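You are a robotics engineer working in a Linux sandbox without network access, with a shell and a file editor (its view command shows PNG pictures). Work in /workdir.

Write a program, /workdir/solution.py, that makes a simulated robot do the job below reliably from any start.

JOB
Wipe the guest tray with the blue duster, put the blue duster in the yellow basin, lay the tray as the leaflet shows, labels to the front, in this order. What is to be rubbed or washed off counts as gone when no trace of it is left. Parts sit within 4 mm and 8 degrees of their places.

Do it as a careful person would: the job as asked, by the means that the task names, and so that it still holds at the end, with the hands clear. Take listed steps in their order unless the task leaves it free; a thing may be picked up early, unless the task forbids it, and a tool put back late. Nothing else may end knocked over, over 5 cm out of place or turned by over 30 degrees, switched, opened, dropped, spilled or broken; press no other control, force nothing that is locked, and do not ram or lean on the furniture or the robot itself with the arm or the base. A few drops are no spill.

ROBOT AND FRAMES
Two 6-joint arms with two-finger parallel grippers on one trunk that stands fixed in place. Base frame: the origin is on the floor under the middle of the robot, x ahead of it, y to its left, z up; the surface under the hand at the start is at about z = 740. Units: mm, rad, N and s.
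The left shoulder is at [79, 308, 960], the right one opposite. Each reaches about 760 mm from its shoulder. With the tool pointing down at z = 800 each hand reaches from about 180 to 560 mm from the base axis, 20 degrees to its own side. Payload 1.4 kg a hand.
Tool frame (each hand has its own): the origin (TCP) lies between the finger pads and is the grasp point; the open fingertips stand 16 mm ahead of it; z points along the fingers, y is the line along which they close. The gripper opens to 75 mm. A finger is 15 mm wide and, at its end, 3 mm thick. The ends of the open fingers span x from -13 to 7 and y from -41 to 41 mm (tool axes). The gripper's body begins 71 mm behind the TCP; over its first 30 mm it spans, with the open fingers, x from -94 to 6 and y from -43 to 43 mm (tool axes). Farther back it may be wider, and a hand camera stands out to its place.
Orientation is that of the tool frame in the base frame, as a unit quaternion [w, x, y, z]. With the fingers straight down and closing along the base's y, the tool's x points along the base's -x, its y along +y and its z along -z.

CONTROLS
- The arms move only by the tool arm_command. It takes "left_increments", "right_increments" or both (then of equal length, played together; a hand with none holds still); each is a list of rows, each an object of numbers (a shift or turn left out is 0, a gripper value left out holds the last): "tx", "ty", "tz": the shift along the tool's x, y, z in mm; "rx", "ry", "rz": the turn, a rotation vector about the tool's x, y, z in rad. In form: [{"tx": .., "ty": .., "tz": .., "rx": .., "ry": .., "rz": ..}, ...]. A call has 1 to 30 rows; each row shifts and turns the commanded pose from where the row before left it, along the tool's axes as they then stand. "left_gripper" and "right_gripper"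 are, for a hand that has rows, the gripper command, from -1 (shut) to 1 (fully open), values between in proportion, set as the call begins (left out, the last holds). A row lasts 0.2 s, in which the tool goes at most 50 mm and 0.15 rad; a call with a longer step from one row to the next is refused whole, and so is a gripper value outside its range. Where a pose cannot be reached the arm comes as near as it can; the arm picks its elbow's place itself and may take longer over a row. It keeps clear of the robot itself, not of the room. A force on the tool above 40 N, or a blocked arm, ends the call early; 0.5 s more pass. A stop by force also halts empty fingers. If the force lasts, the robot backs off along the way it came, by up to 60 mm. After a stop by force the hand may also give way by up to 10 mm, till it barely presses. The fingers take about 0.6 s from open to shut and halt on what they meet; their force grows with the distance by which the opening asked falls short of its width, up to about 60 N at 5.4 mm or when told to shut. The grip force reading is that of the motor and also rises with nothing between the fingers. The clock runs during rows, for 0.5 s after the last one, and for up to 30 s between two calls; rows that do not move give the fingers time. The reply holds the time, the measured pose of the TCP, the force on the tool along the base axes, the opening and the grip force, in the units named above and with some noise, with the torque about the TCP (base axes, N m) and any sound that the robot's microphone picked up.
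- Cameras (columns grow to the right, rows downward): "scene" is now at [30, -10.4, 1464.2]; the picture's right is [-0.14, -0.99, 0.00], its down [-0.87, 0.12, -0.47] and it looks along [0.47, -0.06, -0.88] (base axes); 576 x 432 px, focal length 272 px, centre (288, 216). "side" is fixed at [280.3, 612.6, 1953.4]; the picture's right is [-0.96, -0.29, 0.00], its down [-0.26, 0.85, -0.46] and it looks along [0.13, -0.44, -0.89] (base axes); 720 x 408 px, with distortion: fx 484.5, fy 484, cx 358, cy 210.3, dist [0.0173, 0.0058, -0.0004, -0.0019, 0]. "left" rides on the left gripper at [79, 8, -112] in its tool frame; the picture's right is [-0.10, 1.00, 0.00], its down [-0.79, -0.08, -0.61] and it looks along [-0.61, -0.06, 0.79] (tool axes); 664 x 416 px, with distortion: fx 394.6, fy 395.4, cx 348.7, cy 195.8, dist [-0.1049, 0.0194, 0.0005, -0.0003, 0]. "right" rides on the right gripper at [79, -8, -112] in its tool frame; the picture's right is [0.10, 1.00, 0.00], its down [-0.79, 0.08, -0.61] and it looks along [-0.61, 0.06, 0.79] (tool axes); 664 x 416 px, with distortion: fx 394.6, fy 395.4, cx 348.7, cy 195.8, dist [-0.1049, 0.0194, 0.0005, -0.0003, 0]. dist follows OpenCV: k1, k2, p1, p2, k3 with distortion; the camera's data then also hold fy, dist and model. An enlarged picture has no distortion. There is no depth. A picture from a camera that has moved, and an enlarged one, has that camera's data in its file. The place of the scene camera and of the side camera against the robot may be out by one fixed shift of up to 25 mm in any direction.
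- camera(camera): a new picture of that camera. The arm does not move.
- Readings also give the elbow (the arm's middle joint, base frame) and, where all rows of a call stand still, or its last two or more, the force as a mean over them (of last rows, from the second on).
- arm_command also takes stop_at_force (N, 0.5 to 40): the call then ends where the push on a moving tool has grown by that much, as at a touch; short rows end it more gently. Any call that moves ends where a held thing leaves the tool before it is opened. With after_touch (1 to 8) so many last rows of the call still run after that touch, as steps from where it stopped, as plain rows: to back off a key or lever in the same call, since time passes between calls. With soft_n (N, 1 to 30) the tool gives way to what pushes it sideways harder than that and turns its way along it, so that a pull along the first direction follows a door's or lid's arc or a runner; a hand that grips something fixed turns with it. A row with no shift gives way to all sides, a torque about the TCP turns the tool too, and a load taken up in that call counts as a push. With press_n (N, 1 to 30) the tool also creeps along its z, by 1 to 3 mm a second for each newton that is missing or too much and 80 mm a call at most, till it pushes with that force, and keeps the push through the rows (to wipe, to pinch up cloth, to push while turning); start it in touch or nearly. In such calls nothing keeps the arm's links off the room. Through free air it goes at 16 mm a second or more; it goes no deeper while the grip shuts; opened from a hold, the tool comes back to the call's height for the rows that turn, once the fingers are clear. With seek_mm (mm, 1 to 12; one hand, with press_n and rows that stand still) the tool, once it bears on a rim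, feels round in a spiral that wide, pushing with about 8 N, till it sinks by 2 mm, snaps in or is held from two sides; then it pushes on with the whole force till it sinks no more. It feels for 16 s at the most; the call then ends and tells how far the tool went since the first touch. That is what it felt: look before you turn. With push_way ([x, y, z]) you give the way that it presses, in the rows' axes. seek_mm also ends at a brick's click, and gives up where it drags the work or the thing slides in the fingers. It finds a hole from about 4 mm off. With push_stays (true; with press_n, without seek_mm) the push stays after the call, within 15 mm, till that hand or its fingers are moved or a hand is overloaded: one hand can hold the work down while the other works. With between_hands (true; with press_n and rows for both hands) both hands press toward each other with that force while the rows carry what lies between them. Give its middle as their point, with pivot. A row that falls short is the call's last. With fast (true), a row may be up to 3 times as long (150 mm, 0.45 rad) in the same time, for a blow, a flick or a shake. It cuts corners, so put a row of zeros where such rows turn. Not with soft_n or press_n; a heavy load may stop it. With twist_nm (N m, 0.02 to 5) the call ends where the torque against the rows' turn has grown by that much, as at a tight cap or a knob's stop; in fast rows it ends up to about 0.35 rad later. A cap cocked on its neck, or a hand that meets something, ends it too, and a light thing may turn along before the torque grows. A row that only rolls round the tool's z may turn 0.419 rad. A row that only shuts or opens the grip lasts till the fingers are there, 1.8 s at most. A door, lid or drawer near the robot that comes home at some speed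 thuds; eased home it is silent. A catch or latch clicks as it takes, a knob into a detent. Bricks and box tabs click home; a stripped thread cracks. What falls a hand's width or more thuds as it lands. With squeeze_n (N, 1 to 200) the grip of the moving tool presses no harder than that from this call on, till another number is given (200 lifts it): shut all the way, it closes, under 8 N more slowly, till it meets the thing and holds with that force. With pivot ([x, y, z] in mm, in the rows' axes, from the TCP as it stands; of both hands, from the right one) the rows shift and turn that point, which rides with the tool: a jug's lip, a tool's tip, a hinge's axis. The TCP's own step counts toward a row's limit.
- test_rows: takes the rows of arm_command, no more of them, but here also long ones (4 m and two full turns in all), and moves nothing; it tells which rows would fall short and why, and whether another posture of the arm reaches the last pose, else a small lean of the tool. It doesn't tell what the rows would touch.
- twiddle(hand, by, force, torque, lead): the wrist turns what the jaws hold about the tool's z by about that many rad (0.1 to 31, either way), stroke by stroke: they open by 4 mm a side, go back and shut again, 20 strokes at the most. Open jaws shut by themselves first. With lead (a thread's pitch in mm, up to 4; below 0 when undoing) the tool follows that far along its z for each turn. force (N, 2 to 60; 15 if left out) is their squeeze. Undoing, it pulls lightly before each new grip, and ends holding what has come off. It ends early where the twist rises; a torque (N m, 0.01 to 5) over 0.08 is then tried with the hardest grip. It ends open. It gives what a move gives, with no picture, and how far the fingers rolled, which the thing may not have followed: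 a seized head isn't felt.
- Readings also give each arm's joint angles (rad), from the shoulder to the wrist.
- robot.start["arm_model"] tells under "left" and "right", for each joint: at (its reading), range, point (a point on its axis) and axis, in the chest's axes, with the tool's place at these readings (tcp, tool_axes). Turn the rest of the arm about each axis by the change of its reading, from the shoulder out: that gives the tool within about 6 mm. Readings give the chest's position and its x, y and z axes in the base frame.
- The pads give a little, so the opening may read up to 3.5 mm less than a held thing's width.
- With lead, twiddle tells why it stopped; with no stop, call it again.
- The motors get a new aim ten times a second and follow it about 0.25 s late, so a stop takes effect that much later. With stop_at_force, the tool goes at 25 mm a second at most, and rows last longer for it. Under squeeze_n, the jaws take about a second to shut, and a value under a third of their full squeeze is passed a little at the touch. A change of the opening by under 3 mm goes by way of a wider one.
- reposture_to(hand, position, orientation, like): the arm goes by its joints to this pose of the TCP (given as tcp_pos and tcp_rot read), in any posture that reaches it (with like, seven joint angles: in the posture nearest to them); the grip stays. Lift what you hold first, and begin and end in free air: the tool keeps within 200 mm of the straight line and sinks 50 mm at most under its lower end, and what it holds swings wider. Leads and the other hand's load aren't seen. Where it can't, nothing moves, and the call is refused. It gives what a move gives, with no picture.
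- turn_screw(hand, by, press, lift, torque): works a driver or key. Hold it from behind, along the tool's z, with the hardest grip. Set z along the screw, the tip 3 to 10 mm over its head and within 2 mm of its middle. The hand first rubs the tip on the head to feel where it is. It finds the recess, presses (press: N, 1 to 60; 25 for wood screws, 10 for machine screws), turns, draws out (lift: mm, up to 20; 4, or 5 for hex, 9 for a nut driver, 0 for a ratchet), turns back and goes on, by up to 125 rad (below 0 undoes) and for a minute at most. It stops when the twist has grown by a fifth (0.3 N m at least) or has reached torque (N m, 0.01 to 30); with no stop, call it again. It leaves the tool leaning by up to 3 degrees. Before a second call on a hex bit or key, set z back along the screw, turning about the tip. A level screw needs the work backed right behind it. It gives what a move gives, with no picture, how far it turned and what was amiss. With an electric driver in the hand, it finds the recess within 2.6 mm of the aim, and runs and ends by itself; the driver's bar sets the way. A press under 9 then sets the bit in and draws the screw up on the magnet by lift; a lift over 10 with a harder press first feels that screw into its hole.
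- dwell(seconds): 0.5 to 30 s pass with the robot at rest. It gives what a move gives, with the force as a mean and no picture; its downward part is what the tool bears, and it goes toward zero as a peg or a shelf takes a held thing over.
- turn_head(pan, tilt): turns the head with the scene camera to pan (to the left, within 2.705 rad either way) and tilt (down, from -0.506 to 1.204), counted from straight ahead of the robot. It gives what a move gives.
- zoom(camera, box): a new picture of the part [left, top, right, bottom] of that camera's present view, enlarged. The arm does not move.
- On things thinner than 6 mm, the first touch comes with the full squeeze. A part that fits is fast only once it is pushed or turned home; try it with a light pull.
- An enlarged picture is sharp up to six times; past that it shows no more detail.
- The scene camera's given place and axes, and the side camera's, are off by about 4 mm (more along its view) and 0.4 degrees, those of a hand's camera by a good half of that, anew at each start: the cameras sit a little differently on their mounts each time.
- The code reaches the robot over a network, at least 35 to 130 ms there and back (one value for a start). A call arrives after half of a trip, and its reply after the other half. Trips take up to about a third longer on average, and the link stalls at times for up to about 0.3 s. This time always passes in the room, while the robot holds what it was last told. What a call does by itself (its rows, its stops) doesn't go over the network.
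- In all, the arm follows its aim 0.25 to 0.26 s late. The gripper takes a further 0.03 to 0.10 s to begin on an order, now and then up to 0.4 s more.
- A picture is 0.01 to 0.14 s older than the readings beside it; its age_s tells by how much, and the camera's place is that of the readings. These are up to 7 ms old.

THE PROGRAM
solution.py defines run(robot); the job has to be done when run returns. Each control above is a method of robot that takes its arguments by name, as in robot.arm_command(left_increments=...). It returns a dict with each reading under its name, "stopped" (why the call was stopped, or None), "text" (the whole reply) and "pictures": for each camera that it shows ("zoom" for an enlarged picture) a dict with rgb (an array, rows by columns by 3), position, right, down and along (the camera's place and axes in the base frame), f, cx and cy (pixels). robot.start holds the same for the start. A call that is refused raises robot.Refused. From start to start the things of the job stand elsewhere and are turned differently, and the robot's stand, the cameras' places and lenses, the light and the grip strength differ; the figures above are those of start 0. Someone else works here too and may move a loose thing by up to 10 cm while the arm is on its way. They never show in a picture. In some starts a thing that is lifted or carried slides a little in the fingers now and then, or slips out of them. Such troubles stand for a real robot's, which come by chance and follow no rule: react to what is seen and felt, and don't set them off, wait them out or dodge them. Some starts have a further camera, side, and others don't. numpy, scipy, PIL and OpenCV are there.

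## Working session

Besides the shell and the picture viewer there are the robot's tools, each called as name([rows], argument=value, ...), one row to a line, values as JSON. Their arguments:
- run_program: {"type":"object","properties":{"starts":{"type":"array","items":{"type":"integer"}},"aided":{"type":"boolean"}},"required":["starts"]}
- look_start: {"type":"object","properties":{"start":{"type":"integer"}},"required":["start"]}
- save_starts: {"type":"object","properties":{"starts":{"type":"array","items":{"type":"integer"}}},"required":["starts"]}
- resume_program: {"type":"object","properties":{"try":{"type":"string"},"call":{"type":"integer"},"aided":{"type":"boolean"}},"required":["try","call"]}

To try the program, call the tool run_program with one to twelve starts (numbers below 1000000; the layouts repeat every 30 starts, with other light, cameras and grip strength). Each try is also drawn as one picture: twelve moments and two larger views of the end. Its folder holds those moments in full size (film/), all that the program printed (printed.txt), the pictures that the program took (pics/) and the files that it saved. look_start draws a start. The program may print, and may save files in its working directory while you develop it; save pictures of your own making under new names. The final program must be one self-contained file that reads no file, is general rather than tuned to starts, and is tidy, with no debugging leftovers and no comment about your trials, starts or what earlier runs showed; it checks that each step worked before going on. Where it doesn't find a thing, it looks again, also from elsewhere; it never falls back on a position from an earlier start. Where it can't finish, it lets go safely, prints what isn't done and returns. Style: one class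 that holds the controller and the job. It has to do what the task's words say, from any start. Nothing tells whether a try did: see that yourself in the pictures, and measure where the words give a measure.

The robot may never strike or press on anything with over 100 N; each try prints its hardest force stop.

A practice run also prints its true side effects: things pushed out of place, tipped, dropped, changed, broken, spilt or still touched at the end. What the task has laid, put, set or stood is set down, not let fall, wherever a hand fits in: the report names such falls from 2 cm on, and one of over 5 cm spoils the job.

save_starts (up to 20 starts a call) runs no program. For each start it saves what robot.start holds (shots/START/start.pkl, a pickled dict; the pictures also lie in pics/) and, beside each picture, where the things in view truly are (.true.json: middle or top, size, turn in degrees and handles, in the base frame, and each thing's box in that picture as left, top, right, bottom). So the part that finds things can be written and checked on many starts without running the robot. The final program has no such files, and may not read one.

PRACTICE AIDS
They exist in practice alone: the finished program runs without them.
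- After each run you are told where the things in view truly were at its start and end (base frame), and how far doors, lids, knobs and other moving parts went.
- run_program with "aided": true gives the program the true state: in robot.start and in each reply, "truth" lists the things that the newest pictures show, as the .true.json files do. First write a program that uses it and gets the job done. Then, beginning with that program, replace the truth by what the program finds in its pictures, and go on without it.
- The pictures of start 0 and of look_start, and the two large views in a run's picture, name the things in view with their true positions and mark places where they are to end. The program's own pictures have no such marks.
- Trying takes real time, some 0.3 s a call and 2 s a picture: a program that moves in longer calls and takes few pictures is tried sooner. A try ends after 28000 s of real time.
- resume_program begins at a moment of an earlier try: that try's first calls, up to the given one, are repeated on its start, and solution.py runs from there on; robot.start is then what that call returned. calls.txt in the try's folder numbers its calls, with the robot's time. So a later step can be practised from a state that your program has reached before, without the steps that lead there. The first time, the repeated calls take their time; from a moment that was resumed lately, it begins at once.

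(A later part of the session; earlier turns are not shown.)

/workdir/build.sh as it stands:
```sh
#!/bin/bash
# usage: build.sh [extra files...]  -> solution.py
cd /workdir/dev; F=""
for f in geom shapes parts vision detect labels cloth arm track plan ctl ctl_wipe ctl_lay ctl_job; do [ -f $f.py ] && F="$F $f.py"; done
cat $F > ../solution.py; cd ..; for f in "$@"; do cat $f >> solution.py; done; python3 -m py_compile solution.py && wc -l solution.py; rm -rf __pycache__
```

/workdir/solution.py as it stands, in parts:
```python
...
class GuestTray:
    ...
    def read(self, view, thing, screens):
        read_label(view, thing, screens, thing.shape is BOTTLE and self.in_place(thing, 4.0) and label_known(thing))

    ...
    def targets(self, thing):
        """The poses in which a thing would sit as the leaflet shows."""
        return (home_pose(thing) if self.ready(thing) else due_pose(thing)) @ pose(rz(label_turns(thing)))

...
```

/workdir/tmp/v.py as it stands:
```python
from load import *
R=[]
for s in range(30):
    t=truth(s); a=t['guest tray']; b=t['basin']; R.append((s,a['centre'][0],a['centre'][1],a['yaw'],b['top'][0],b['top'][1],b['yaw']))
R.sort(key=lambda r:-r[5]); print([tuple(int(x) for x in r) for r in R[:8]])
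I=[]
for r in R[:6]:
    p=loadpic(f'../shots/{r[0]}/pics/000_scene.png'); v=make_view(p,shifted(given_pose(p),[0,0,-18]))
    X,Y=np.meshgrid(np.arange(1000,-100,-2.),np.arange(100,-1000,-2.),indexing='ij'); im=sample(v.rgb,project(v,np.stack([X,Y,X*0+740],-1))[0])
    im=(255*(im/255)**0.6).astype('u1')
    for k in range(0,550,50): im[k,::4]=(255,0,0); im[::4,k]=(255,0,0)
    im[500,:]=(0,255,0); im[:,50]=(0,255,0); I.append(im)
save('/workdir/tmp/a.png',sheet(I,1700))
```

```bash
cd /workdir; python3 - <<'E'
import ast,re,collections
src=open('solution.py').read()
print('triple blanks at',[src[:m.start()].count('\n')+1 for m in re.finditer(r'\n\n\n\n',src)])
t=ast.parse(src)
names=collections.Counter()
for n in ast.walk(t):
    if isinstance(n,ast.Name) and isinstance(n.ctx,ast.Load): names[n.id]+=1
    if isinstance(n,ast.Attribute) and isinstance(n.ctx,ast.Load): names[n.attr]+=1
for n in ast.walk(t):
    if isinstance(n,ast.FunctionDef) and names[n.name]==0: print('unused def',n.name)
for n in t.body:
    if isinstance(n,ast.Assign):
        for x in ast.walk(n.targets[0]):
            if isinstance(x,ast.Name) and names[x.id]==0: print('unused const',x.id)
print([n.name for n in ast.walk(t) if isinstance(n,ast.ClassDef)])
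for f in ast.walk(t):
    if isinstance(f,ast.FunctionDef):
        st={x.id for x in ast.walk(f) if isinstance(x,ast.Name) and isinstance(x.ctx,ast.Store)}|{a.arg for a in f.args.args}
        ld={x.id for x in ast.walk(f) if isinstance(x,ast.Name) and isinstance(x.ctx,ast.Load)}
        u=st-ld-{'_','self'}
        if u: print(f.name,u)
E
grep -n "print(" solution.py; grep -n "#" solution.py | head -60
```

```text
triple blanks at [676, 1576]
unused def __init__
['GuestTray']
2982:            print(f"The step '{step.__name__}' broke off: {trouble!r}")
3004:        print("Not done: " + ", ".join(undone) if undone else "Done: tray wiped, duster in the basin, tray laid.")
18:# ---------------------------------------------------------------- poses
109:# ---------------------------------------------------------------- shapes
110:# A shape stands on z = 0 with its front towards -y. Its edges are rows of point, tangent, the two
111:# adjoining normals, rounding radius and whether the edge is that of a hollow. Screens hide what is
112:# behind them; solids are kept clear of.
219:# ---------------------------------------------------------------- the things of the job
355:# Logarithms of red and of blue over green and of green itself, against the table; the last's spread.
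365:# The leaflet, step by step: name, shape, colour, what it goes into, and where in that (right, back).
439:# ---------------------------------------------------------------- pictures
681:# ---------------------------------------------------------------- finding things
1047:# ---------------------------------------------------------------- labels
1048:# A labelled thing keeps a score for each way in which its label may sit: the first row for even
1049:# turns about its z, the second for the same with the thing upside down.
1216:# ---------------------------------------------------------------- the duster and the dirt
1289:# ---------------------------------------------------------------- the arms
1290:# Joints, from the shoulder out: swing, lift, elbow, wrist pitch, wrist roll, spin. The elbow is
1291:# kept bent, since a nearly straight arm follows its commands poorly.
1478:# ---------------------------------------------------------------- where a hand truly is
1479:# An arm's errors are learnt from its camera by a Kalman filter. They are: lasting offsets of the
1480:# joints, offsets that fade as the arm moves on, the camera's seat, and the robot's stand.
1581:# ---------------------------------------------------------------- planning
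1590:# The way of a thing's leading corner into a close-fitting place: how far it is short of its side of
1591:# the place, the share of the play that it takes up there, its depth, and the share of the lean.
2054:# ---------------------------------------------------------------- the controller
2086:    # ------------------------------------------------------------ moving
2208:    # ------------------------------------------------------------ seeing
2454:    # ------------------------------------------------------------ wiping
2557:    # ------------------------------------------------------------ taking and putting
2801:    # ------------------------------------------------------------ laying the tray
2959:    # ------------------------------------------------------------ the job
```

```bash
cd /workdir; python3 - <<'E'
import re
for f in ('vision','track'):
    s=open(f'dev/{f}.py').read(); open(f'dev/{f}.py','w').write(s.rstrip('\n')+'\n')
E
./build.sh; python3 - <<'E'
import re
src=open('/workdir/solution.py').read()
print([src[:m.start()].count('\n')+1 for m in re.finditer(r'\n\n\n\n',src)])
print([src[:m.start()].count('\n')+1 for m in re.finditer(r'[^\n]\n\n?# -------',src)])
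E
sed -n 672,684p solution.py
```

```text
3004 solution.py
[]
[438]
                own.doubt = thing.doubt * np.sqrt(np.diag(left)[6 + 3 * k:8 + 3 * k].max())
            copy.T = result.motion @ own.T
            own.count = np.count_nonzero(edges.numbers == k)
            own.support = found[edges.numbers == k].sum() / max(own.count, 1)
    return result


# ---------------------------------------------------------------- finding things

SEARCH_AREA = ((130, 900), (-750, 900))


def level_grid(area, step, z):
```

```bash
cd /workdir; sed -n 432,444p solution.py; head -c 200 dev/vision.py | cat -A | head -5
```

```text
def home_pose(thing):
    """The same by its holder, as that stands."""
    holder = thing.holder
    front = heading(due_pose(holder))
    turn = 0.0 if holder.shape.turns == ROUND else wrap(heading(holder.T) - front, np.pi)
    return seat_in(thing, flat(*holder.T[:3, 3], front + turn))
# ---------------------------------------------------------------- pictures

def make_view(picture, T):
    """A picture with its camera's pose; its blinds are the parts of the robot that hide things in it."""
    rgb = picture["rgb"].astype(np.float32)
    return Record(rgb=rgb, smooth=cv2.GaussianBlur(rgb, (0, 0), 0.7), T=T, f=picture["f"], blinds=[PLATE],
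# ---------------------------------------------------------------- pictures$
$
def make_view(picture, T):$
    """A picture with its camera's pose; its blinds are the parts of the robot that hide things 
```

```bash
cd /workdir; printf '\n\n' | cat - dev/vision.py > tmp/v.py && mv tmp/v.py dev/vision.py; ./build.sh; rm -rf tmp/dev030; cp -r dev tmp/dev030; cp solution.py tmp/solution030.py; python3 - <<'E'
import re
src=open('/workdir/solution.py').read()
print([src[:m.start()].count('\n')+1 for m in re.finditer(r'\n\n\n\n',src)])
print([src[:m.start()].count('\n')+1 for m in re.finditer(r'[^\n]\n\n?# -------',src)])
E
```

```text
3006 solution.py
[]
[]
```

run_program(starts=[124,125,126,127,128,129,130,131,132,133,134,135])

```text
start 124: the program ran to its end; ended at 1155 s after 723 calls; force stops 0; side effects: none; picture: runs/030_start124/film.png
truly, at the start (base frame, mm): blue duster middle [345.0, -261.0, 750.0]; guest tray middle [401.0, 60.0, 750.0], turned -93.0 degrees; basin top [345.0, -262.0, 744.0], turned -90.0 degrees; teak bottle stand middle [295.0, 389.0, 752.0], turned -88.0 degrees; shampoo miniature middle [497.0, 553.0, 787.0], turned -133.0 degrees; conditioner miniature middle [380.0, 421.0, 787.0], turned -28.0 degrees; shower gel miniature middle [617.0, 225.0, 787.0], turned -67.0 degrees; body lotion miniature middle [367.0, 292.0, 787.0], turned 65.0 degrees; teak carton rack middle [525.0, 375.0, 755.0], turned -92.0 degrees; dental kit carton middle [598.0, 423.0, 790.0], turned 111.0 degrees; vanity kit carton middle [409.0, 355.0, 777.0], turned 1.0 degrees; shower cap carton middle [458.0, 294.0, 777.0], turned 111.0 degrees; grey soap dish middle [607.0, 537.0, 749.0], turned 28.0 degrees; wrapped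 guest soap middle [664.0, 338.0, 751.0], turned -88.0 degrees; teak coaster middle [680.0, -310.0, 748.0], turned 55.0 degrees; tooth glass middle [579.0, -204.0, 783.0], turned -93.0 degrees
truly, at the end (base frame, mm): blue duster middle [344.0, -263.0, 753.0]; guest tray middle [401.0, 60.0, 750.0], turned -93.0 degrees; basin top [345.0, -262.0, 744.0], turned -90.0 degrees; teak bottle stand middle [406.0, 118.0, 756.0], turned -93.0 degrees; shampoo miniature middle [411.0, 186.0, 797.0], turned -95.0 degrees; conditioner miniature middle [408.0, 140.0, 797.0], turned -93.0 degrees; shower gel miniature middle [405.0, 96.0, 797.0], turned -93.0 degrees; body lotion miniature middle [402.0, 48.0, 797.0], turned -95.0 degrees; teak carton rack middle [490.0, 113.0, 759.0], turned 87.0 degrees; dental kit carton middle [493.0, 174.0, 800.0], turned -93.0 degrees; vanity kit carton middle [489.0, 113.0, 787.0], turned -92.0 degrees; shower cap carton middle [487.0, 54.0, 787.0], turned -93.0 degrees; grey soap dish middle [329.0, 120.0, 753.0], turned -93.0 degrees; wrapped guest soap middle [329.0, 120.0, 759.0], turned -93.0 degrees; teak coaster middle [352.0, -57.0, 752.0], turned 21.0 degrees; tooth glass middle [352.0, -57.0, 793.0], turned -138.0 degrees
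Done: tray wiped, duster in the basin, tray laid.

start 125: the program ran to its end; ended at 1666 s after 882 calls; force stops 0; side effects: none; picture: runs/030_start125/film.png
truly, at the start (base frame, mm): blue duster middle [396.0, -284.0, 750.0]; guest tray middle [424.0, -25.0, 750.0], turned -1.0 degrees; basin top [396.0, -284.0, 744.0], turned -98.0 degrees; teak bottle stand middle [290.0, 247.0, 752.0], turned -88.0 degrees; shampoo miniature middle [601.0, 504.0, 787.0], turned 13.0 degrees; conditioner miniature middle [384.0, 467.0, 787.0], turned 83.0 degrees; shower gel miniature middle [325.0, 443.0, 787.0], turned 9.0 degrees; body lotion miniature middle [302.0, 546.0, 787.0], turned 158.0 degrees; teak carton rack middle [519.0, 306.0, 755.0], turned 88.0 degrees; dental kit carton middle [501.0, 507.0, 790.0], turned 51.0 degrees; vanity kit carton middle [373.0, 269.0, 777.0], turned -111.0 degrees; shower cap carton middle [391.0, 331.0, 777.0], turned -28.0 degrees; grey soap dish middle [696.0, 388.0, 749.0], turned 41.0 degrees; wrapped guest soap middle [616.0, 205.0, 751.0], turned 78.0 degrees; teak coaster middle [554.0, -234.0, 748.0], turned -98.0 degrees; tooth glass middle [731.0, -228.0, 783.0], turned -175.0 degrees
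truly, at the end (base frame, mm): blue duster middle [400.0, -280.0, 752.0]; guest tray middle [424.0, -25.0, 750.0], turned -1.0 degrees; basin top [396.0, -284.0, 744.0], turned -98.0 degrees; teak bottle stand middle [481.0, -28.0, 756.0], turned -1.0 degrees; shampoo miniature middle [551.0, -29.0, 797.0], turned 178.0 degrees; conditioner miniature middle [503.0, -28.0, 797.0], turned 179.0 degrees; shower gel miniature middle [457.0, -27.0, 797.0], turned 178.0 degrees; body lotion miniature middle [412.0, -27.0, 797.0], turned 179.0 degrees; teak carton rack middle [482.0, -112.0, 759.0], turned -1.0 degrees; dental kit carton middle [542.0, -112.0, 800.0], turned 180.0 degrees; vanity kit carton middle [481.0, -112.0, 787.0], turned 179.0 degrees; shower cap carton middle [422.0, -111.0, 787.0], turned 179.0 degrees; grey soap dish middle [482.0, 50.0, 753.0], turned 0.0 degrees; wrapped guest soap middle [483.0, 49.0, 759.0], turned 180.0 degrees; teak coaster middle [306.0, -73.0, 752.0], turned 142.0 degrees; tooth glass middle [305.0, -73.0, 793.0], turned 49.0 degrees
Done: tray wiped, duster in the basin, tray laid.

start 126: the program ran to its end; ended at 1649 s after 1041 calls; force stops 0; side effects: none; picture: runs/030_start126/film.png
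truly, at the start (base frame, mm): blue duster middle [317.0, -443.0, 750.0]; guest tray middle [337.0, -119.0, 750.0], turned -91.0 degrees; basin top [317.0, -443.0, 744.0], turned -84.0 degrees; teak bottle stand middle [241.0, 222.0, 752.0], turned -96.0 degrees; shampoo miniature middle [321.0, 258.0, 787.0], turned -80.0 degrees; conditioner miniature middle [602.0, 210.0, 787.0], turned 170.0 degrees; shower gel miniature middle [439.0, 111.0, 787.0], turned 108.0 degrees; body lotion miniature middle [380.0, 285.0, 787.0], turned 168.0 degrees; teak carton rack middle [521.0, 232.0, 755.0], turned -94.0 degrees; dental kit carton middle [399.0, 197.0, 790.0], turned 147.0 degrees; vanity kit carton middle [610.0, 380.0, 777.0], turned 105.0 degrees; shower cap carton middle [329.0, 373.0, 777.0], turned -73.0 degrees; grey soap dish middle [672.0, 240.0, 749.0], turned 88.0 degrees; wrapped guest soap middle [550.0, 2.0, 751.0], turned 114.0 degrees; teak coaster middle [540.0, -151.0, 748.0], turned -114.0 degrees; tooth glass middle [483.0, -430.0, 783.0], turned -174.0 degrees
truly, at the end (base frame, mm): blue duster middle [315.0, -449.0, 752.0]; guest tray middle [337.0, -119.0, 750.0], turned -91.0 degrees; basin top [317.0, -443.0, 744.0], turned -84.0 degrees; teak bottle stand middle [339.0, -60.0, 756.0], turned -91.0 degrees; shampoo miniature middle [341.0, 8.0, 797.0], turned -89.0 degrees; conditioner miniature middle [340.0, -37.0, 797.0], turned -91.0 degrees; shower gel miniature middle [339.0, -83.0, 797.0], turned -89.0 degrees; body lotion miniature middle [338.0, -128.0, 797.0], turned -89.0 degrees; teak carton rack middle [422.0, -61.0, 759.0], turned 90.0 degrees; dental kit carton middle [422.0, 0.0, 800.0], turned -90.0 degrees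; vanity kit carton middle [423.0, -62.0, 787.0], turned -90.0 degrees; shower cap carton middle [422.0, -122.0, 787.0], turned -90.0 degrees; grey soap dish middle [263.0, -58.0, 753.0], turned 89.0 degrees; wrapped guest soap middle [264.0, -59.0, 759.0], turned -91.0 degrees; teak coaster middle [290.0, -235.0, 752.0], turned -102.0 degrees; tooth glass middle [290.0, -237.0, 793.0], turned -44.0 degrees
Done: tray wiped, duster in the basin, tray laid.

start 127: the program ran to its end; ended at 1262 s after 687 calls; force stops 0; side effects: none; picture: runs/030_start127/film.png
truly, at the start (base frame, mm): blue duster middle [362.0, -384.0, 750.0]; guest tray middle [396.0, -52.0, 750.0], turned -91.0 degrees; basin top [362.0, -384.0, 744.0], turned -94.0 degrees; teak bottle stand middle [260.0, 249.0, 752.0], turned -96.0 degrees; shampoo miniature middle [438.0, 446.0, 787.0], turned -66.0 degrees; conditioner miniature middle [444.0, 208.0, 787.0], turned 90.0 degrees; shower gel miniature middle [381.0, 208.0, 787.0], turned -159.0 degrees; body lotion miniature middle [282.0, 416.0, 787.0], turned -53.0 degrees; teak carton rack middle [518.0, 290.0, 755.0], turned -99.0 degrees; dental kit carton middle [427.0, 295.0, 790.0], turned 57.0 degrees; vanity kit carton middle [562.0, -76.0, 777.0], turned 67.0 degrees; shower cap carton middle [362.0, 297.0, 777.0], turned 149.0 degrees; grey soap dish middle [632.0, 347.0, 749.0], turned -135.0 degrees; wrapped guest soap middle [610.0, 148.0, 751.0], turned -44.0 degrees; teak coaster middle [507.0, -318.0, 748.0], turned -85.0 degrees; tooth glass middle [600.0, -300.0, 783.0], turned 167.0 degrees
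truly, at the end (base frame, mm): blue duster middle [361.0, -384.0, 753.0]; guest tray middle [396.0, -52.0, 750.0], turned -91.0 degrees; basin top [362.0, -384.0, 744.0], turned -94.0 degrees; teak bottle stand middle [399.0, 6.0, 756.0], turned -90.0 degrees; shampoo miniature middle [400.0, 76.0, 797.0], turned -89.0 degrees; conditioner miniature middle [399.0, 29.0, 797.0], turned -88.0 degrees; shower gel miniature middle [399.0, -17.0, 797.0], turned -90.0 degrees; body lotion miniature middle [400.0, -62.0, 797.0], turned -90.0 degrees; teak carton rack middle [483.0, 5.0, 759.0], turned 89.0 degrees; dental kit carton middle [483.0, 65.0, 800.0], turned -91.0 degrees; vanity kit carton middle [483.0, 5.0, 787.0], turned -90.0 degrees; shower cap carton middle [483.0, -54.0, 787.0], turned -90.0 degrees; grey soap dish middle [324.0, 6.0, 753.0], turned 89.0 degrees; wrapped guest soap middle [324.0, 7.0, 759.0], turned -91.0 degrees; teak coaster middle [446.0, -170.0, 752.0], turned -115.0 degrees; tooth glass middle [446.0, -171.0, 793.0], turned -134.0 degrees
Done: tray wiped, duster in the basin, tray laid.

start 128: the program ran to its end; ended at 1213 s after 735 calls; force stops 0; side effects: none; picture: runs/030_start128/film.png
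truly, at the start (base frame, mm): blue duster middle [338.0, -271.0, 750.0]; guest tray middle [371.0, 76.0, 750.0], turned -89.0 degrees; basin top [337.0, -271.0, 744.0], turned -85.0 degrees; teak bottle stand middle [344.0, 394.0, 752.0], turned -88.0 degrees; shampoo miniature middle [435.0, 339.0, 787.0], turned -86.0 degrees; conditioner miniature middle [419.0, 492.0, 787.0], turned -75.0 degrees; shower gel miniature middle [618.0, 387.0, 787.0], turned 109.0 degrees; body lotion miniature middle [581.0, 272.0, 787.0], turned 26.0 degrees; teak carton rack middle [508.0, 377.0, 755.0], turned -87.0 degrees; dental kit carton middle [371.0, 552.0, 790.0], turned 142.0 degrees; vanity kit carton middle [453.0, 557.0, 777.0], turned -102.0 degrees; shower cap carton middle [680.0, 429.0, 777.0], turned -78.0 degrees; grey soap dish middle [601.0, 551.0, 749.0], turned -108.0 degrees; wrapped guest soap middle [637.0, 162.0, 751.0], turned -71.0 degrees; teak coaster middle [526.0, -189.0, 748.0], turned -13.0 degrees; tooth glass middle [644.0, -183.0, 783.0], turned -118.0 degrees
truly, at the end (base frame, mm): blue duster middle [334.0, -269.0, 751.0]; guest tray middle [371.0, 76.0, 750.0], turned -89.0 degrees; basin top [337.0, -271.0, 744.0], turned -85.0 degrees; teak bottle stand middle [371.0, 134.0, 756.0], turned 91.0 degrees; shampoo miniature middle [371.0, 203.0, 797.0], turned -89.0 degrees; conditioner miniature middle [372.0, 158.0, 797.0], turned -90.0 degrees; shower gel miniature middle [372.0, 112.0, 797.0], turned -90.0 degrees; body lotion miniature middle [372.0, 66.0, 797.0], turned -90.0 degrees; teak carton rack middle [455.0, 136.0, 759.0], turned 91.0 degrees; dental kit carton middle [455.0, 195.0, 800.0], turned -90.0 degrees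; vanity kit carton middle [456.0, 135.0, 787.0], turned -89.0 degrees; shower cap carton middle [455.0, 76.0, 787.0], turned -89.0 degrees; grey soap dish middle [296.0, 132.0, 753.0], turned 91.0 degrees; wrapped guest soap middle [295.0, 133.0, 759.0], turned -89.0 degrees; teak coaster middle [421.0, -41.0, 752.0], turned -43.0 degrees; tooth glass middle [328.0, -44.0, 793.0], turned 146.0 degrees
Done: tray wiped, duster in the basin, tray laid.

start 129: the program ran to its end; ended at 1109 s after 614 calls; force stops 0; side effects: none; picture: runs/030_start129/film.png
truly, at the start (base frame, mm): blue duster middle [297.0, -347.0, 750.0]; guest tray middle [327.0, -4.0, 750.0], turned -88.0 degrees; basin top [297.0, -347.0, 744.0], turned -87.0 degrees; teak bottle stand middle [243.0, 292.0, 752.0], turned -86.0 degrees; shampoo miniature middle [289.0, 560.0, 787.0], turned 168.0 degrees; conditioner miniature middle [456.0, 463.0, 787.0], turned 14.0 degrees; shower gel miniature middle [316.0, 369.0, 787.0], turned 179.0 degrees; body lotion miniature middle [384.0, 246.0, 787.0], turned -171.0 degrees; teak carton rack middle [457.0, 297.0, 755.0], turned 90.0 degrees; dental kit carton middle [654.0, 407.0, 790.0], turned 52.0 degrees; vanity kit carton middle [538.0, 386.0, 777.0], turned 74.0 degrees; shower cap carton middle [371.0, 427.0, 777.0], turned -174.0 degrees; grey soap dish middle [655.0, 307.0, 749.0], turned -138.0 degrees; wrapped guest soap middle [540.0, 222.0, 751.0], turned 129.0 degrees; teak coaster middle [558.0, 23.0, 748.0], turned 104.0 degrees; tooth glass middle [555.0, -125.0, 783.0], turned 73.0 degrees
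truly, at the end (base frame, mm): blue duster middle [295.0, -349.0, 752.0]; guest tray middle [327.0, -4.0, 750.0], turned -88.0 degrees; basin top [297.0, -347.0, 744.0], turned -87.0 degrees; teak bottle stand middle [327.0, 54.0, 756.0], turned -88.0 degrees; shampoo miniature middle [326.0, 123.0, 797.0], turned -89.0 degrees; conditioner miniature middle [327.0, 77.0, 797.0], turned -89.0 degrees; shower gel miniature middle [329.0, 32.0, 797.0], turned -88.0 degrees; body lotion miniature middle [330.0, -14.0, 797.0], turned -87.0 degrees; teak carton rack middle [412.0, 57.0, 759.0], turned -88.0 degrees; dental kit carton middle [411.0, 116.0, 800.0], turned -89.0 degrees; vanity kit carton middle [412.0, 57.0, 787.0], turned -89.0 degrees; shower cap carton middle [414.0, -3.0, 787.0], turned -88.0 degrees; grey soap dish middle [251.0, 50.0, 753.0], turned 92.0 degrees; wrapped guest soap middle [252.0, 50.0, 759.0], turned -88.0 degrees; teak coaster middle [285.0, -123.0, 752.0], turned -88.0 degrees; tooth glass middle [285.0, -124.0, 793.0], turned 16.0 degrees
Done: tray wiped, duster in the basin, tray laid.

start 130: the program ran to its end; ended at 1156 s after 646 calls; force stops 0; side effects: none; picture: runs/030_start130/film.png
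truly, at the start (base frame, mm): blue duster middle [333.0, -245.0, 750.0]; guest tray middle [410.0, 50.0, 750.0], turned -90.0 degrees; basin top [333.0, -245.0, 744.0], turned -88.0 degrees; teak bottle stand middle [303.0, 357.0, 752.0], turned -92.0 degrees; shampoo miniature middle [411.0, 582.0, 787.0], turned 135.0 degrees; conditioner miniature middle [373.0, 420.0, 787.0], turned 71.0 degrees; shower gel miniature middle [373.0, 482.0, 787.0], turned 151.0 degrees; body lotion miniature middle [242.0, 189.0, 787.0], turned -100.0 degrees; teak carton rack middle [475.0, 383.0, 755.0], turned -103.0 degrees; dental kit carton middle [582.0, 156.0, 790.0], turned 158.0 degrees; vanity kit carton middle [592.0, 534.0, 777.0], turned -50.0 degrees; shower cap carton middle [385.0, 305.0, 777.0], turned -63.0 degrees; grey soap dish middle [607.0, 394.0, 749.0], turned -5.0 degrees; wrapped guest soap middle [563.0, 287.0, 751.0], turned -117.0 degrees; teak coaster middle [516.0, -194.0, 748.0], turned -92.0 degrees; tooth glass middle [768.0, -332.0, 783.0], turned -14.0 degrees
truly, at the end (base frame, mm): blue duster middle [333.0, -245.0, 753.0]; guest tray middle [410.0, 50.0, 750.0], turned -90.0 degrees; basin top [333.0, -245.0, 744.0], turned -88.0 degrees; teak bottle stand middle [413.0, 107.0, 756.0], turned -90.0 degrees; shampoo miniature middle [413.0, 176.0, 797.0], turned -91.0 degrees; conditioner miniature middle [413.0, 130.0, 797.0], turned -91.0 degrees; shower gel miniature middle [412.0, 85.0, 797.0], turned -91.0 degrees; body lotion miniature middle [413.0, 39.0, 797.0], turned -91.0 degrees; teak carton rack middle [494.0, 109.0, 759.0], turned 90.0 degrees; dental kit carton middle [495.0, 168.0, 800.0], turned -90.0 degrees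; vanity kit carton middle [495.0, 108.0, 787.0], turned -90.0 degrees; shower cap carton middle [494.0, 49.0, 787.0], turned -90.0 degrees; grey soap dish middle [335.0, 108.0, 753.0], turned -90.0 degrees; wrapped guest soap middle [335.0, 107.0, 759.0], turned -90.0 degrees; teak coaster middle [459.0, -68.0, 752.0], turned 178.0 degrees; tooth glass middle [460.0, -68.0, 793.0], turned -103.0 degrees
Done: tray wiped, duster in the basin, tray laid.

start 131: the program ran to its end; ended at 1040 s after 625 calls; force stops 0; side effects: none; picture: runs/030_start131/film.png
truly, at the start (base frame, mm): blue duster middle [297.0, -327.0, 750.0]; guest tray middle [329.0, -19.0, 750.0], turned -90.0 degrees; basin top [297.0, -328.0, 744.0], turned -88.0 degrees; teak bottle stand middle [271.0, 295.0, 752.0], turned 83.0 degrees; shampoo miniature middle [470.0, 277.0, 787.0], turned 121.0 degrees; conditioner miniature middle [465.0, 201.0, 787.0], turned 65.0 degrees; shower gel miniature middle [394.0, 220.0, 787.0], turned -95.0 degrees; body lotion miniature middle [565.0, 289.0, 787.0], turned -13.0 degrees; teak carton rack middle [290.0, 510.0, 755.0], turned 169.0 degrees; dental kit carton middle [441.0, 391.0, 790.0], turned -95.0 degrees; vanity kit carton middle [510.0, 88.0, 777.0], turned 174.0 degrees; shower cap carton middle [407.0, 314.0, 777.0], turned 72.0 degrees; grey soap dish middle [747.0, 279.0, 749.0], turned -112.0 degrees; wrapped guest soap middle [365.0, 403.0, 751.0], turned 96.0 degrees; teak coaster middle [440.0, -266.0, 748.0], turned -93.0 degrees; tooth glass middle [530.0, 21.0, 783.0], turned -112.0 degrees
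truly, at the end (base frame, mm): blue duster middle [301.0, -322.0, 752.0]; guest tray middle [329.0, -19.0, 750.0], turned -90.0 degrees; basin top [297.0, -328.0, 744.0], turned -88.0 degrees; teak bottle stand middle [330.0, 41.0, 756.0], turned -90.0 degrees; shampoo miniature middle [331.0, 109.0, 797.0], turned -90.0 degrees; conditioner miniature middle [331.0, 63.0, 797.0], turned -90.0 degrees; shower gel miniature middle [331.0, 18.0, 797.0], turned -90.0 degrees; body lotion miniature middle [331.0, -27.0, 797.0], turned -90.0 degrees; teak carton rack middle [414.0, 39.0, 759.0], turned 90.0 degrees; dental kit carton middle [414.0, 99.0, 800.0], turned -90.0 degrees; vanity kit carton middle [414.0, 39.0, 787.0], turned -90.0 degrees; shower cap carton middle [414.0, -20.0, 787.0], turned -90.0 degrees; grey soap dish middle [253.0, 39.0, 753.0], turned 89.0 degrees; wrapped guest soap middle [253.0, 40.0, 759.0], turned -90.0 degrees; teak coaster middle [378.0, -137.0, 752.0], turned -63.0 degrees; tooth glass middle [284.0, -138.0, 793.0], turned -100.0 degrees
Done: tray wiped, duster in the basin, tray laid.

start 132: the program ran to its end; ended at 1275 s after 720 calls; force stops 0; side effects: none; picture: runs/030_start132/film.png
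truly, at the start (base frame, mm): blue duster middle [266.0, -275.0, 750.0]; guest tray middle [296.0, 43.0, 750.0], turned -87.0 degrees; basin top [266.0, -275.0, 744.0], turned -87.0 degrees; teak bottle stand middle [246.0, 564.0, 752.0], turned -15.0 degrees; shampoo miniature middle [179.0, 473.0, 787.0], turned -87.0 degrees; conditioner miniature middle [250.0, 326.0, 787.0], turned -98.0 degrees; shower gel miniature middle [508.0, 198.0, 787.0], turned -153.0 degrees; body lotion miniature middle [416.0, 589.0, 787.0], turned -60.0 degrees; teak carton rack middle [432.0, 358.0, 755.0], turned -95.0 degrees; dental kit carton middle [278.0, 457.0, 790.0], turned -18.0 degrees; vanity kit carton middle [323.0, 283.0, 777.0], turned 20.0 degrees; shower cap carton middle [514.0, 542.0, 777.0], turned -80.0 degrees; grey soap dish middle [581.0, 417.0, 749.0], turned -23.0 degrees; wrapped guest soap middle [510.0, 45.0, 751.0], turned 176.0 degrees; teak coaster middle [411.0, -208.0, 748.0], turned 6.0 degrees; tooth glass middle [508.0, -129.0, 783.0], turned 157.0 degrees
truly, at the end (base frame, mm): blue duster middle [267.0, -277.0, 752.0]; guest tray middle [296.0, 43.0, 750.0], turned -87.0 degrees; basin top [266.0, -275.0, 744.0], turned -87.0 degrees; teak bottle stand middle [295.0, 101.0, 756.0], turned -87.0 degrees; shampoo miniature middle [291.0, 171.0, 797.0], turned -86.0 degrees; conditioner miniature middle [295.0, 125.0, 797.0], turned -88.0 degrees; shower gel miniature middle [297.0, 79.0, 797.0], turned -87.0 degrees; body lotion miniature middle [299.0, 33.0, 797.0], turned -88.0 degrees; teak carton rack middle [377.0, 108.0, 759.0], turned -87.0 degrees; dental kit carton middle [375.0, 168.0, 800.0], turned -87.0 degrees; vanity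 kit carton middle [378.0, 108.0, 787.0], turned -87.0 degrees; shower cap carton middle [381.0, 48.0, 787.0], turned -87.0 degrees; grey soap dish middle [218.0, 95.0, 753.0], turned -87.0 degrees; wrapped guest soap middle [218.0, 96.0, 759.0], turned -87.0 degrees; teak coaster middle [260.0, -78.0, 752.0], turned 53.0 degrees; tooth glass middle [260.0, -78.0, 793.0], turned -111.0 degrees
Done: tray wiped, duster in the basin, tray laid.

start 133: the program ran to its end; ended at 1238 s after 667 calls; force stops 0; side effects: none; picture: runs/030_start133/film.png
truly, at the start (base frame, mm): blue duster middle [354.0, -287.0, 750.0]; guest tray middle [424.0, 60.0, 750.0], turned -93.0 degrees; basin top [354.0, -287.0, 744.0], turned -99.0 degrees; teak bottle stand middle [274.0, 407.0, 752.0], turned -88.0 degrees; shampoo miniature middle [368.0, 364.0, 787.0], turned -52.0 degrees; conditioner miniature middle [430.0, 440.0, 787.0], turned 114.0 degrees; shower gel miniature middle [243.0, 173.0, 787.0], turned 163.0 degrees; body lotion miniature middle [612.0, 357.0, 787.0], turned -178.0 degrees; teak carton rack middle [525.0, 375.0, 755.0], turned -92.0 degrees; dental kit carton middle [632.0, 231.0, 790.0], turned -18.0 degrees; vanity kit carton middle [444.0, 326.0, 777.0], turned 11.0 degrees; shower cap carton middle [363.0, 296.0, 777.0], turned 149.0 degrees; grey soap dish middle [728.0, 326.0, 749.0], turned 113.0 degrees; wrapped guest soap middle [657.0, 510.0, 751.0], turned -144.0 degrees; teak coaster middle [633.0, -293.0, 748.0], turned -139.0 degrees; tooth glass middle [604.0, -386.0, 783.0], turned 167.0 degrees
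truly, at the end (base frame, mm): blue duster middle [352.0, -284.0, 753.0]; guest tray middle [424.0, 60.0, 750.0], turned -93.0 degrees; basin top [354.0, -287.0, 744.0], turned -99.0 degrees; teak bottle stand middle [428.0, 119.0, 756.0], turned 86.0 degrees; shampoo miniature middle [433.0, 187.0, 797.0], turned -93.0 degrees; conditioner miniature middle [430.0, 141.0, 797.0], turned -96.0 degrees; shower gel miniature middle [428.0, 97.0, 797.0], turned -94.0 degrees; body lotion miniature middle [425.0, 49.0, 797.0], turned -93.0 degrees; teak carton rack middle [513.0, 112.0, 759.0], turned 87.0 degrees; dental kit carton middle [517.0, 173.0, 800.0], turned -93.0 degrees; vanity kit carton middle [512.0, 112.0, 787.0], turned -93.0 degrees; shower cap carton middle [509.0, 53.0, 787.0], turned -95.0 degrees; grey soap dish middle [352.0, 122.0, 753.0], turned -93.0 degrees; wrapped guest soap middle [352.0, 122.0, 759.0], turned -93.0 degrees; teak coaster middle [465.0, -62.0, 752.0], turned -129.0 degrees; tooth glass middle [370.0, -54.0, 793.0], turned 178.0 degrees
Done: tray wiped, duster in the basin, tray laid.

start 134: the program ran to its end; ended at 1113 s after 642 calls; force stops 0; side effects: none; picture: runs/030_start134/film.png
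truly, at the start (base frame, mm): blue duster middle [290.0, -313.0, 750.0]; guest tray middle [345.0, 69.0, 750.0], turned -91.0 degrees; basin top [290.0, -313.0, 744.0], turned -88.0 degrees; teak bottle stand middle [243.0, 372.0, 752.0], turned -80.0 degrees; shampoo miniature middle [344.0, 337.0, 787.0], turned -135.0 degrees; conditioner miniature middle [329.0, 610.0, 787.0], turned 35.0 degrees; shower gel miniature middle [407.0, 445.0, 787.0], turned -31.0 degrees; body lotion miniature middle [312.0, 523.0, 787.0], turned -149.0 degrees; teak carton rack middle [504.0, 327.0, 755.0], turned 13.0 degrees; dental kit carton middle [554.0, 70.0, 790.0], turned -132.0 degrees; vanity kit carton middle [326.0, 441.0, 777.0], turned -149.0 degrees; shower cap carton middle [644.0, 402.0, 777.0], turned -152.0 degrees; grey soap dish middle [539.0, 519.0, 749.0], turned 76.0 degrees; wrapped guest soap middle [561.0, 232.0, 751.0], turned -37.0 degrees; teak coaster middle [515.0, -186.0, 748.0], turned 166.0 degrees; tooth glass middle [564.0, -60.0, 783.0], turned -125.0 degrees
truly, at the end (base frame, mm): blue duster middle [292.0, -314.0, 752.0]; guest tray middle [345.0, 69.0, 750.0], turned -91.0 degrees; basin top [290.0, -313.0, 744.0], turned -88.0 degrees; teak bottle stand middle [347.0, 129.0, 756.0], turned -91.0 degrees; shampoo miniature middle [349.0, 197.0, 797.0], turned -92.0 degrees; conditioner miniature middle [348.0, 151.0, 797.0], turned -92.0 degrees; shower gel miniature middle [346.0, 106.0, 797.0], turned -91.0 degrees; body lotion miniature middle [346.0, 60.0, 797.0], turned -91.0 degrees; teak carton rack middle [432.0, 127.0, 759.0], turned -91.0 degrees; dental kit carton middle [433.0, 186.0, 800.0], turned -91.0 degrees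; vanity kit carton middle [431.0, 126.0, 787.0], turned -91.0 degrees; shower cap carton middle [431.0, 67.0, 787.0], turned -91.0 degrees; grey soap dish middle [271.0, 129.0, 753.0], turned -92.0 degrees; wrapped guest soap middle [271.0, 128.0, 759.0], turned -92.0 degrees; teak coaster middle [393.0, -49.0, 752.0], turned 135.0 degrees; tooth glass middle [299.0, -47.0, 793.0], turned -37.0 degrees
Done: tray wiped, duster in the basin, tray laid.

start 135: the program ran to its end; ended at 1442 s after 819 calls; force stops 0; side effects: none; picture: runs/030_start135/film.png
truly, at the start (base frame, mm): blue duster middle [418.0, -326.0, 750.0]; guest tray middle [426.0, -15.0, 750.0], turned -89.0 degrees; basin top [418.0, -327.0, 744.0], turned -86.0 degrees; teak bottle stand middle [339.0, 316.0, 752.0], turned 105.0 degrees; shampoo miniature middle [492.0, 310.0, 787.0], turned -180.0 degrees; conditioner miniature middle [531.0, 489.0, 787.0], turned 61.0 degrees; shower gel miniature middle [654.0, 130.0, 787.0], turned -143.0 degrees; body lotion miniature middle [592.0, 493.0, 787.0], turned -3.0 degrees; teak carton rack middle [564.0, 278.0, 755.0], turned 96.0 degrees; dental kit carton middle [745.0, 252.0, 790.0], turned 147.0 degrees; vanity kit carton middle [430.0, 309.0, 777.0], turned -153.0 degrees; shower cap carton middle [443.0, 214.0, 777.0], turned -157.0 degrees; grey soap dish middle [651.0, 389.0, 749.0], turned -96.0 degrees; wrapped guest soap middle [445.0, 393.0, 751.0], turned 91.0 degrees; teak coaster middle [647.0, -185.0, 748.0], turned -74.0 degrees; tooth glass middle [660.0, -37.0, 783.0], turned 12.0 degrees
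truly, at the end (base frame, mm): blue duster middle [415.0, -324.0, 752.0]; guest tray middle [426.0, -15.0, 750.0], turned -89.0 degrees; basin top [418.0, -327.0, 744.0], turned -86.0 degrees; teak bottle stand middle [426.0, 43.0, 756.0], turned -89.0 degrees; shampoo miniature middle [425.0, 112.0, 797.0], turned -90.0 degrees; conditioner miniature middle [426.0, 66.0, 797.0], turned -90.0 degrees; shower gel miniature middle [428.0, 20.0, 797.0], turned -89.0 degrees; body lotion miniature middle [429.0, -25.0, 797.0], turned -89.0 degrees; teak carton rack middle [510.0, 43.0, 759.0], turned 90.0 degrees; dental kit carton middle [511.0, 104.0, 800.0], turned -90.0 degrees; vanity kit carton middle [510.0, 43.0, 787.0], turned -89.0 degrees; shower cap carton middle [510.0, -16.0, 787.0], turned -89.0 degrees; grey soap dish middle [351.0, 40.0, 753.0], turned -89.0 degrees; wrapped guest soap middle [350.0, 40.0, 759.0], turned -89.0 degrees; teak coaster middle [477.0, -133.0, 752.0], turned -166.0 degrees; tooth glass middle [383.0, -135.0, 793.0], turned -77.0 degrees
Done: tray wiped, duster in the basin, tray laid.
```

```bash
cd /workdir; ls runs/030_start125 runs/030_start125/film | head -40; ls runs/030_start125/pics | wc -l; ls runs/030_start125/pics | tail -30; head -5 runs/030_start125/calls.txt; cat runs/030_start125/printed.txt; df -h . | tail -1
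```

```text
runs/030_start125:
calls.txt
film
film.png
pics
printed.txt
solution.py

runs/030_start125/film:
00_0s.png
01_46s.png
02_91s.png
03_160s.png
04_242s.png
05_401s.png
06_561s.png
07_821s.png
08_963s.png
09_1186s.png
10_1391s.png
11_1666s.png
606
921_zoom.json
921_zoom.png
922_zoom.json
922_zoom.png
923_zoom.json
923_zoom.png
924_zoom.json
924_zoom.png
925_zoom.json
925_zoom.png
926_zoom.json
926_zoom.png
927_zoom.json
927_zoom.png
928_zoom.json
928_zoom.png
929_zoom.json
929_zoom.png
930_zoom.json
930_zoom.png
931_zoom.json
931_zoom.png
935_zoom.json
935_zoom.png
938_zoom.json
938_zoom.png
940_zoom.json
940_zoom.png
942_zoom.json
942_zoom.png
1 0.8 s reposture_to
2 5.4 s arm_command
3 6.3 s reposture_to
4 11.3 s arm_command
5 12.4 s turn_head
Done: tray wiped, duster in the basin, tray laid.
/dev/vda        252G  5.3G   76G   7% /
```

View /workdir/runs/030_start125/film.png

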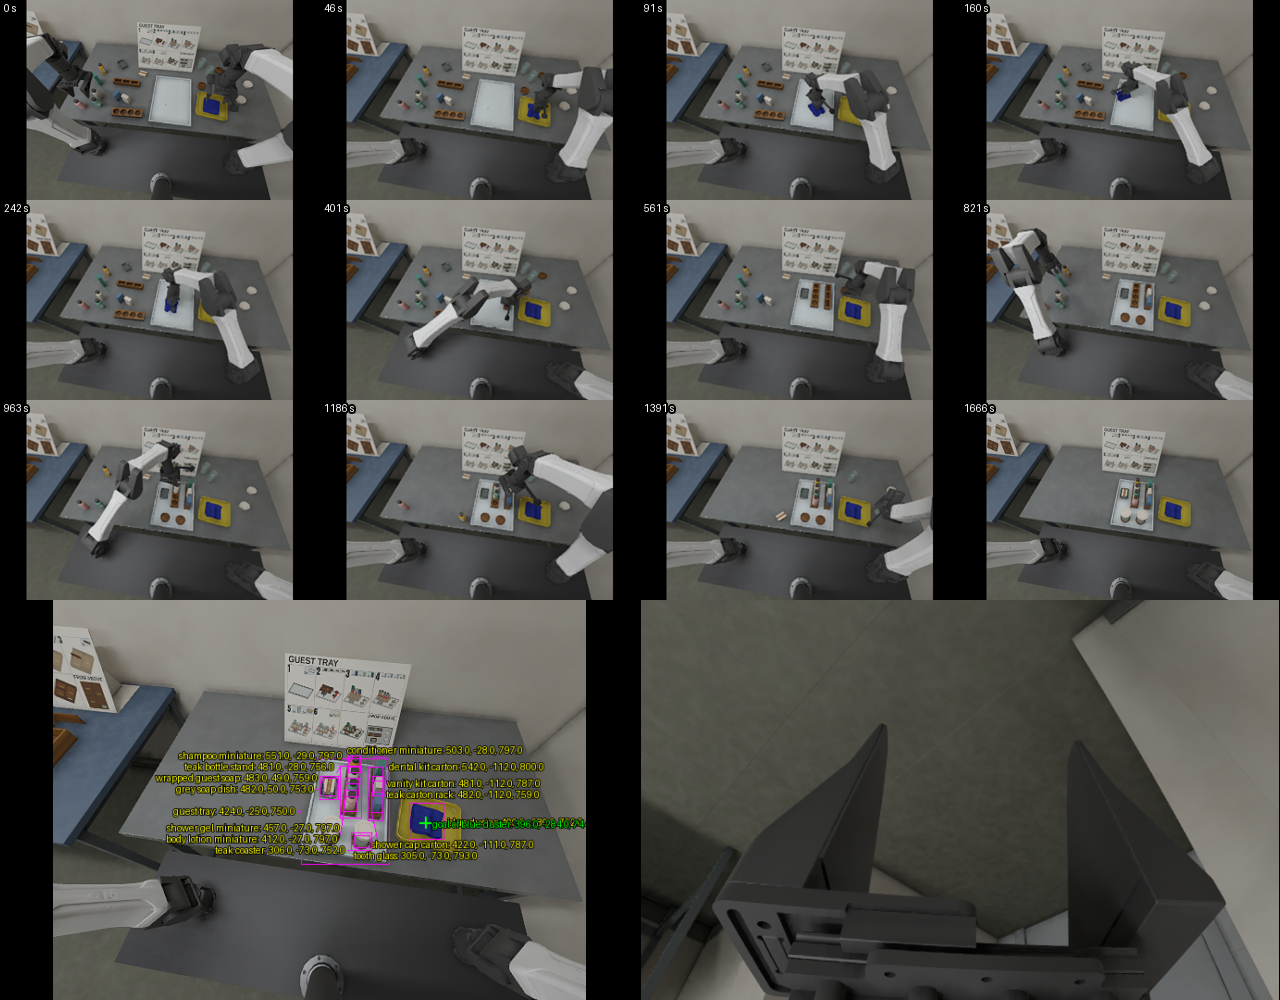

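```bash
cd /workdir; cat > tmp/end030.py <<'E'
import numpy as np
# tray, stand, 4 bottles, rack, 3 cartons, dish, soap, coaster, glass : x y yaw
D={
124:"401 60 -93;406 118 -93;411 186 -95;408 140 -93;405 96 -93;402 48 -95;490 113 87;493 174 -93;489 113 -92;487 54 -93;329 120 -93;329 120 -93;352 -57 0;352 -57 0",
125:"424 -25 179;481 -28 -1;551 -29 178;503 -28 179;457 -27 178;412 -27 179;482 -112 -1;542 -112 180;481 -112 179;422 -111 179;482 50 0;483 49 180;306 -73 0;305 -73 0",
126:"337 -119 -91;339 -60 -91;341 8 -89;340 -37 -91;339 -83 -89;338 -128 -89;422 -61 90;422 0 -90;423 -62 -90;422 -122 -90;263 -58 89;264 -59 -91;290 -235 0;290 -237 0",
127:"396 -52 -91;399 6 -90;400 76 -89;399 29 -88;399 -17 -90;400 -62 -90;483 5 89;483 65 -91;483 5 -90;483 -54 -90;324 6 89;324 7 -91;446 -170 0;446 -171 0",
128:"371 76 -89;371 134 91;371 203 -89;372 158 -90;372 112 -90;372 66 -90;455 136 91;455 195 -90;456 135 -89;455 76 -89;296 132 91;295 133 -89;421 -41 0;328 -44 0",
129:"327 -4 -88;327 54 -88;326 123 -89;327 77 -89;329 32 -88;330 -14 -87;412 57 -88;411 116 -89;412 57 -89;414 -3 -88;251 50 92;252 50 -88;285 -123 0;285 -124 0",
130:"410 50 -90;413 107 -90;413 176 -91;413 130 -91;412 85 -91;413 39 -91;494 109 90;495 168 -90;495 108 -90;494 49 -90;335 108 -90;335 107 -90;459 -68 0;460 -68 0",
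131:"329 -19 -90;330 41 -90;331 109 -90;331 63 -90;331 18 -90;331 -27 -90;414 39 90;414 99 -90;414 39 -90;414 -20 -90;253 39 89;253 40 -90;378 -137 0;284 -138 0",
132:"296 43 -87;295 101 -87;291 171 -86;295 125 -88;297 79 -87;299 33 -88;377 108 -87;375 168 -87;378 108 -87;381 48 -87;218 95 -87;218 96 -87;260 -78 0;260 -78 0",
133:"424 60 -93;428 119 86;433 187 -93;430 141 -96;428 97 -94;425 49 -93;513 112 87;517 173 -93;512 112 -93;509 53 -95;352 122 -93;352 122 -93;465 -62 0;370 -54 0",
134:"345 69 -91;347 129 -91;349 197 -92;348 151 -92;346 106 -91;346 60 -91;432 127 -91;433 186 -91;431 126 -91;431 67 -91;271 129 -92;271 128 -92;393 -49 0;299 -47 0",
135:"426 -15 -89;426 43 -89;425 112 -90;426 66 -90;428 20 -89;429 -25 -89;510 43 90;511 104 -90;510 43 -89;510 -16 -89;351 40 -89;350 40 -89;477 -133 0;383 -135 0"}
N="stand shampoo cond gel lotion rack dental vanity cap dish soap coaster glass".split()
P=[[(-58,2)],[(-127,2)],[(-81,2)],[(-35,2)],[(11,2)],[(-58,85)],[(-118,85)],[(-58,85)],[(2,85)],[(-58,-75)],[(-58,-75)],[(118.5,50),(118.5,-45)],[(118.5,50),(118.5,-45)]]
per=[180,360,360,360,360,180,360,360,360,180,360,0,0]
def report(D):
  for s,l in D.items():
    r=np.array([[float(v) for v in x.split()] for x in l.split(';')]); t=r[0]; a=np.radians(t[2])
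    R=np.array([[np.cos(a),-np.sin(a)],[np.sin(a),np.cos(a)]])
    e=[min(np.linalg.norm(R.T@(q[:2]-t[:2])-np.array(p)) for p in ps) for q,ps in zip(r[1:],P)]
    y=[abs((q[2]-t[2]+p/2)%p-p/2) if p else 0 for q,p in zip(r[1:],per)]
    print(s,'max %.1f mm (%s)  max %d deg (%s) '%(max(e),N[int(np.argmax(e))],max(y),N[int(np.argmax(y))]),np.round(e,1))
if __name__=='__main__': report(D)
E
python3 tmp/end030.py; for s in 124 125; do tail -22 runs/030_start$s/calls.txt | tr '\n' '|'; echo; done; cat runs/030_start124/pics/$(ls runs/030_start124/pics | grep json | tail -1)
```

```text
124 max 2.4 mm (coaster)  max 2 deg (shampoo)  [0.2 1.5 1.1 1.2 1.  1.2 1.1 0.5 1.3 1.9 1.9 2.4 2.4]
125 max 2.1 mm (gel)  max 1 deg (shampoo)  [1.  0.2 2.  2.1 1.  1.8 1.5 1.1 1.8 1.7 0.3 1.4 0.4]
126 max 3.2 mm (dental)  max 2 deg (shampoo)  [1.5 0.2 1.1 1.2 2.2 1.8 3.2 0.5 0.5 1.7 1.2 1.7 0.3]
127 max 2.5 mm (cap)  max 3 deg (cond)  [0.  1.1 0.4 0.4 2.4 1.1 0.5 1.1 2.5 2.4 2.  2.5 2.1]
128 max 2.1 mm (coaster)  max 1 deg (cond)  [1.  0.2 1.1 1.  1.5 0.5 1.2 1.1 1.1 1.2 0.3 2.1 0.7]
129 max 3.3 mm (dental)  max 1 deg (shampoo)  [0.  1.4 0.8 1.5 1.1 2.1 3.3 2.1 2.  1.7 2.4 1.5 1.2]
130 max 1.4 mm (shampoo)  max 1 deg (shampoo)  [1.4 1.4 1.4 0.  1.  1.4 0.  0.  1.4 0.  1.  1.1 0.5]
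131 max 3.0 mm (lotion)  max 1 deg (dish)  [2.2 1.  1.  2.  3.  0.  0.  0.  1.  1.  1.4 1.1 0.5]
132 max 2.8 mm (rack)  max 1 deg (shampoo)  [0.  1.1 1.6 1.3 1.  2.8 2.7 2.6 2.5 2.  1.  2.8 2.8]
133 max 3.5 mm (glass)  max 3 deg (cond)  [1.6 0.5 0.3 2.2 0.4 1.8 2.  1.5 0.6 0.2 0.2 2.9 3.5]
134 max 2.6 mm (gel)  max 1 deg (shampoo)  [2.3 1.1 1.1 2.6 2.2 1.8 1.1 0.5 1.8 0.7 0.3 1.4 2. ]
135 max 2.1 mm (dental)  max 1 deg (shampoo)  [1.  0.8 0.6 0.6 1.3 1.5 2.1 1.5 1.1 2.  1.7 1.1 0.7]
702 1137.2 s zoom|703 1138.3 s arm_command|704 1139.1 s arm_command|705 1142.6 s arm_command|706 1142.7 s zoom|707 1144.0 s arm_command|708 1145.2 s arm_command|709 1145.2 s zoom|710 1151.9 s arm_command|711 1154.1 s arm_command|712 1154.1 s zoom|713 1154.2 s zoom|714 1154.2 s zoom|715 1154.3 s zoom|716 1154.3 s zoom|717 1154.4 s zoom|718 1154.5 s zoom|719 1154.5 s zoom|720 1154.6 s zoom|721 1154.6 s zoom|722 1154.7 s zoom|723 1154.7 s zoom|
861 1628.7 s zoom|862 1628.8 s zoom|863 1629.0 s zoom|864 1629.1 s zoom|865 1629.2 s zoom|866 1629.3 s zoom|867 1629.5 s zoom|868 1629.6 s zoom|869 1629.7 s zoom|870 1629.8 s zoom|871 1631.3 s reposture_to|872 1637.9 s arm_command|873 1641.9 s arm_command|874 1642.1 s zoom|875 1649.1 s arm_command|876 1651.3 s arm_command|877 1651.4 s zoom|878 1655.6 s arm_command|879 1655.7 s zoom|880 1659.5 s arm_command|881 1659.6 s zoom|882 1665.8 s arm_command|
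{"position": [33.1, 5.8, 1466.5], "right": [0.0741, -0.9973, 0.0], "down": [-0.8659, -0.0643, -0.496], "along": [0.4947, 0.0368, -0.8683], "f": 948.6, "cx": -576.0, "cy": -180.0, "age_s": 0.019}
```

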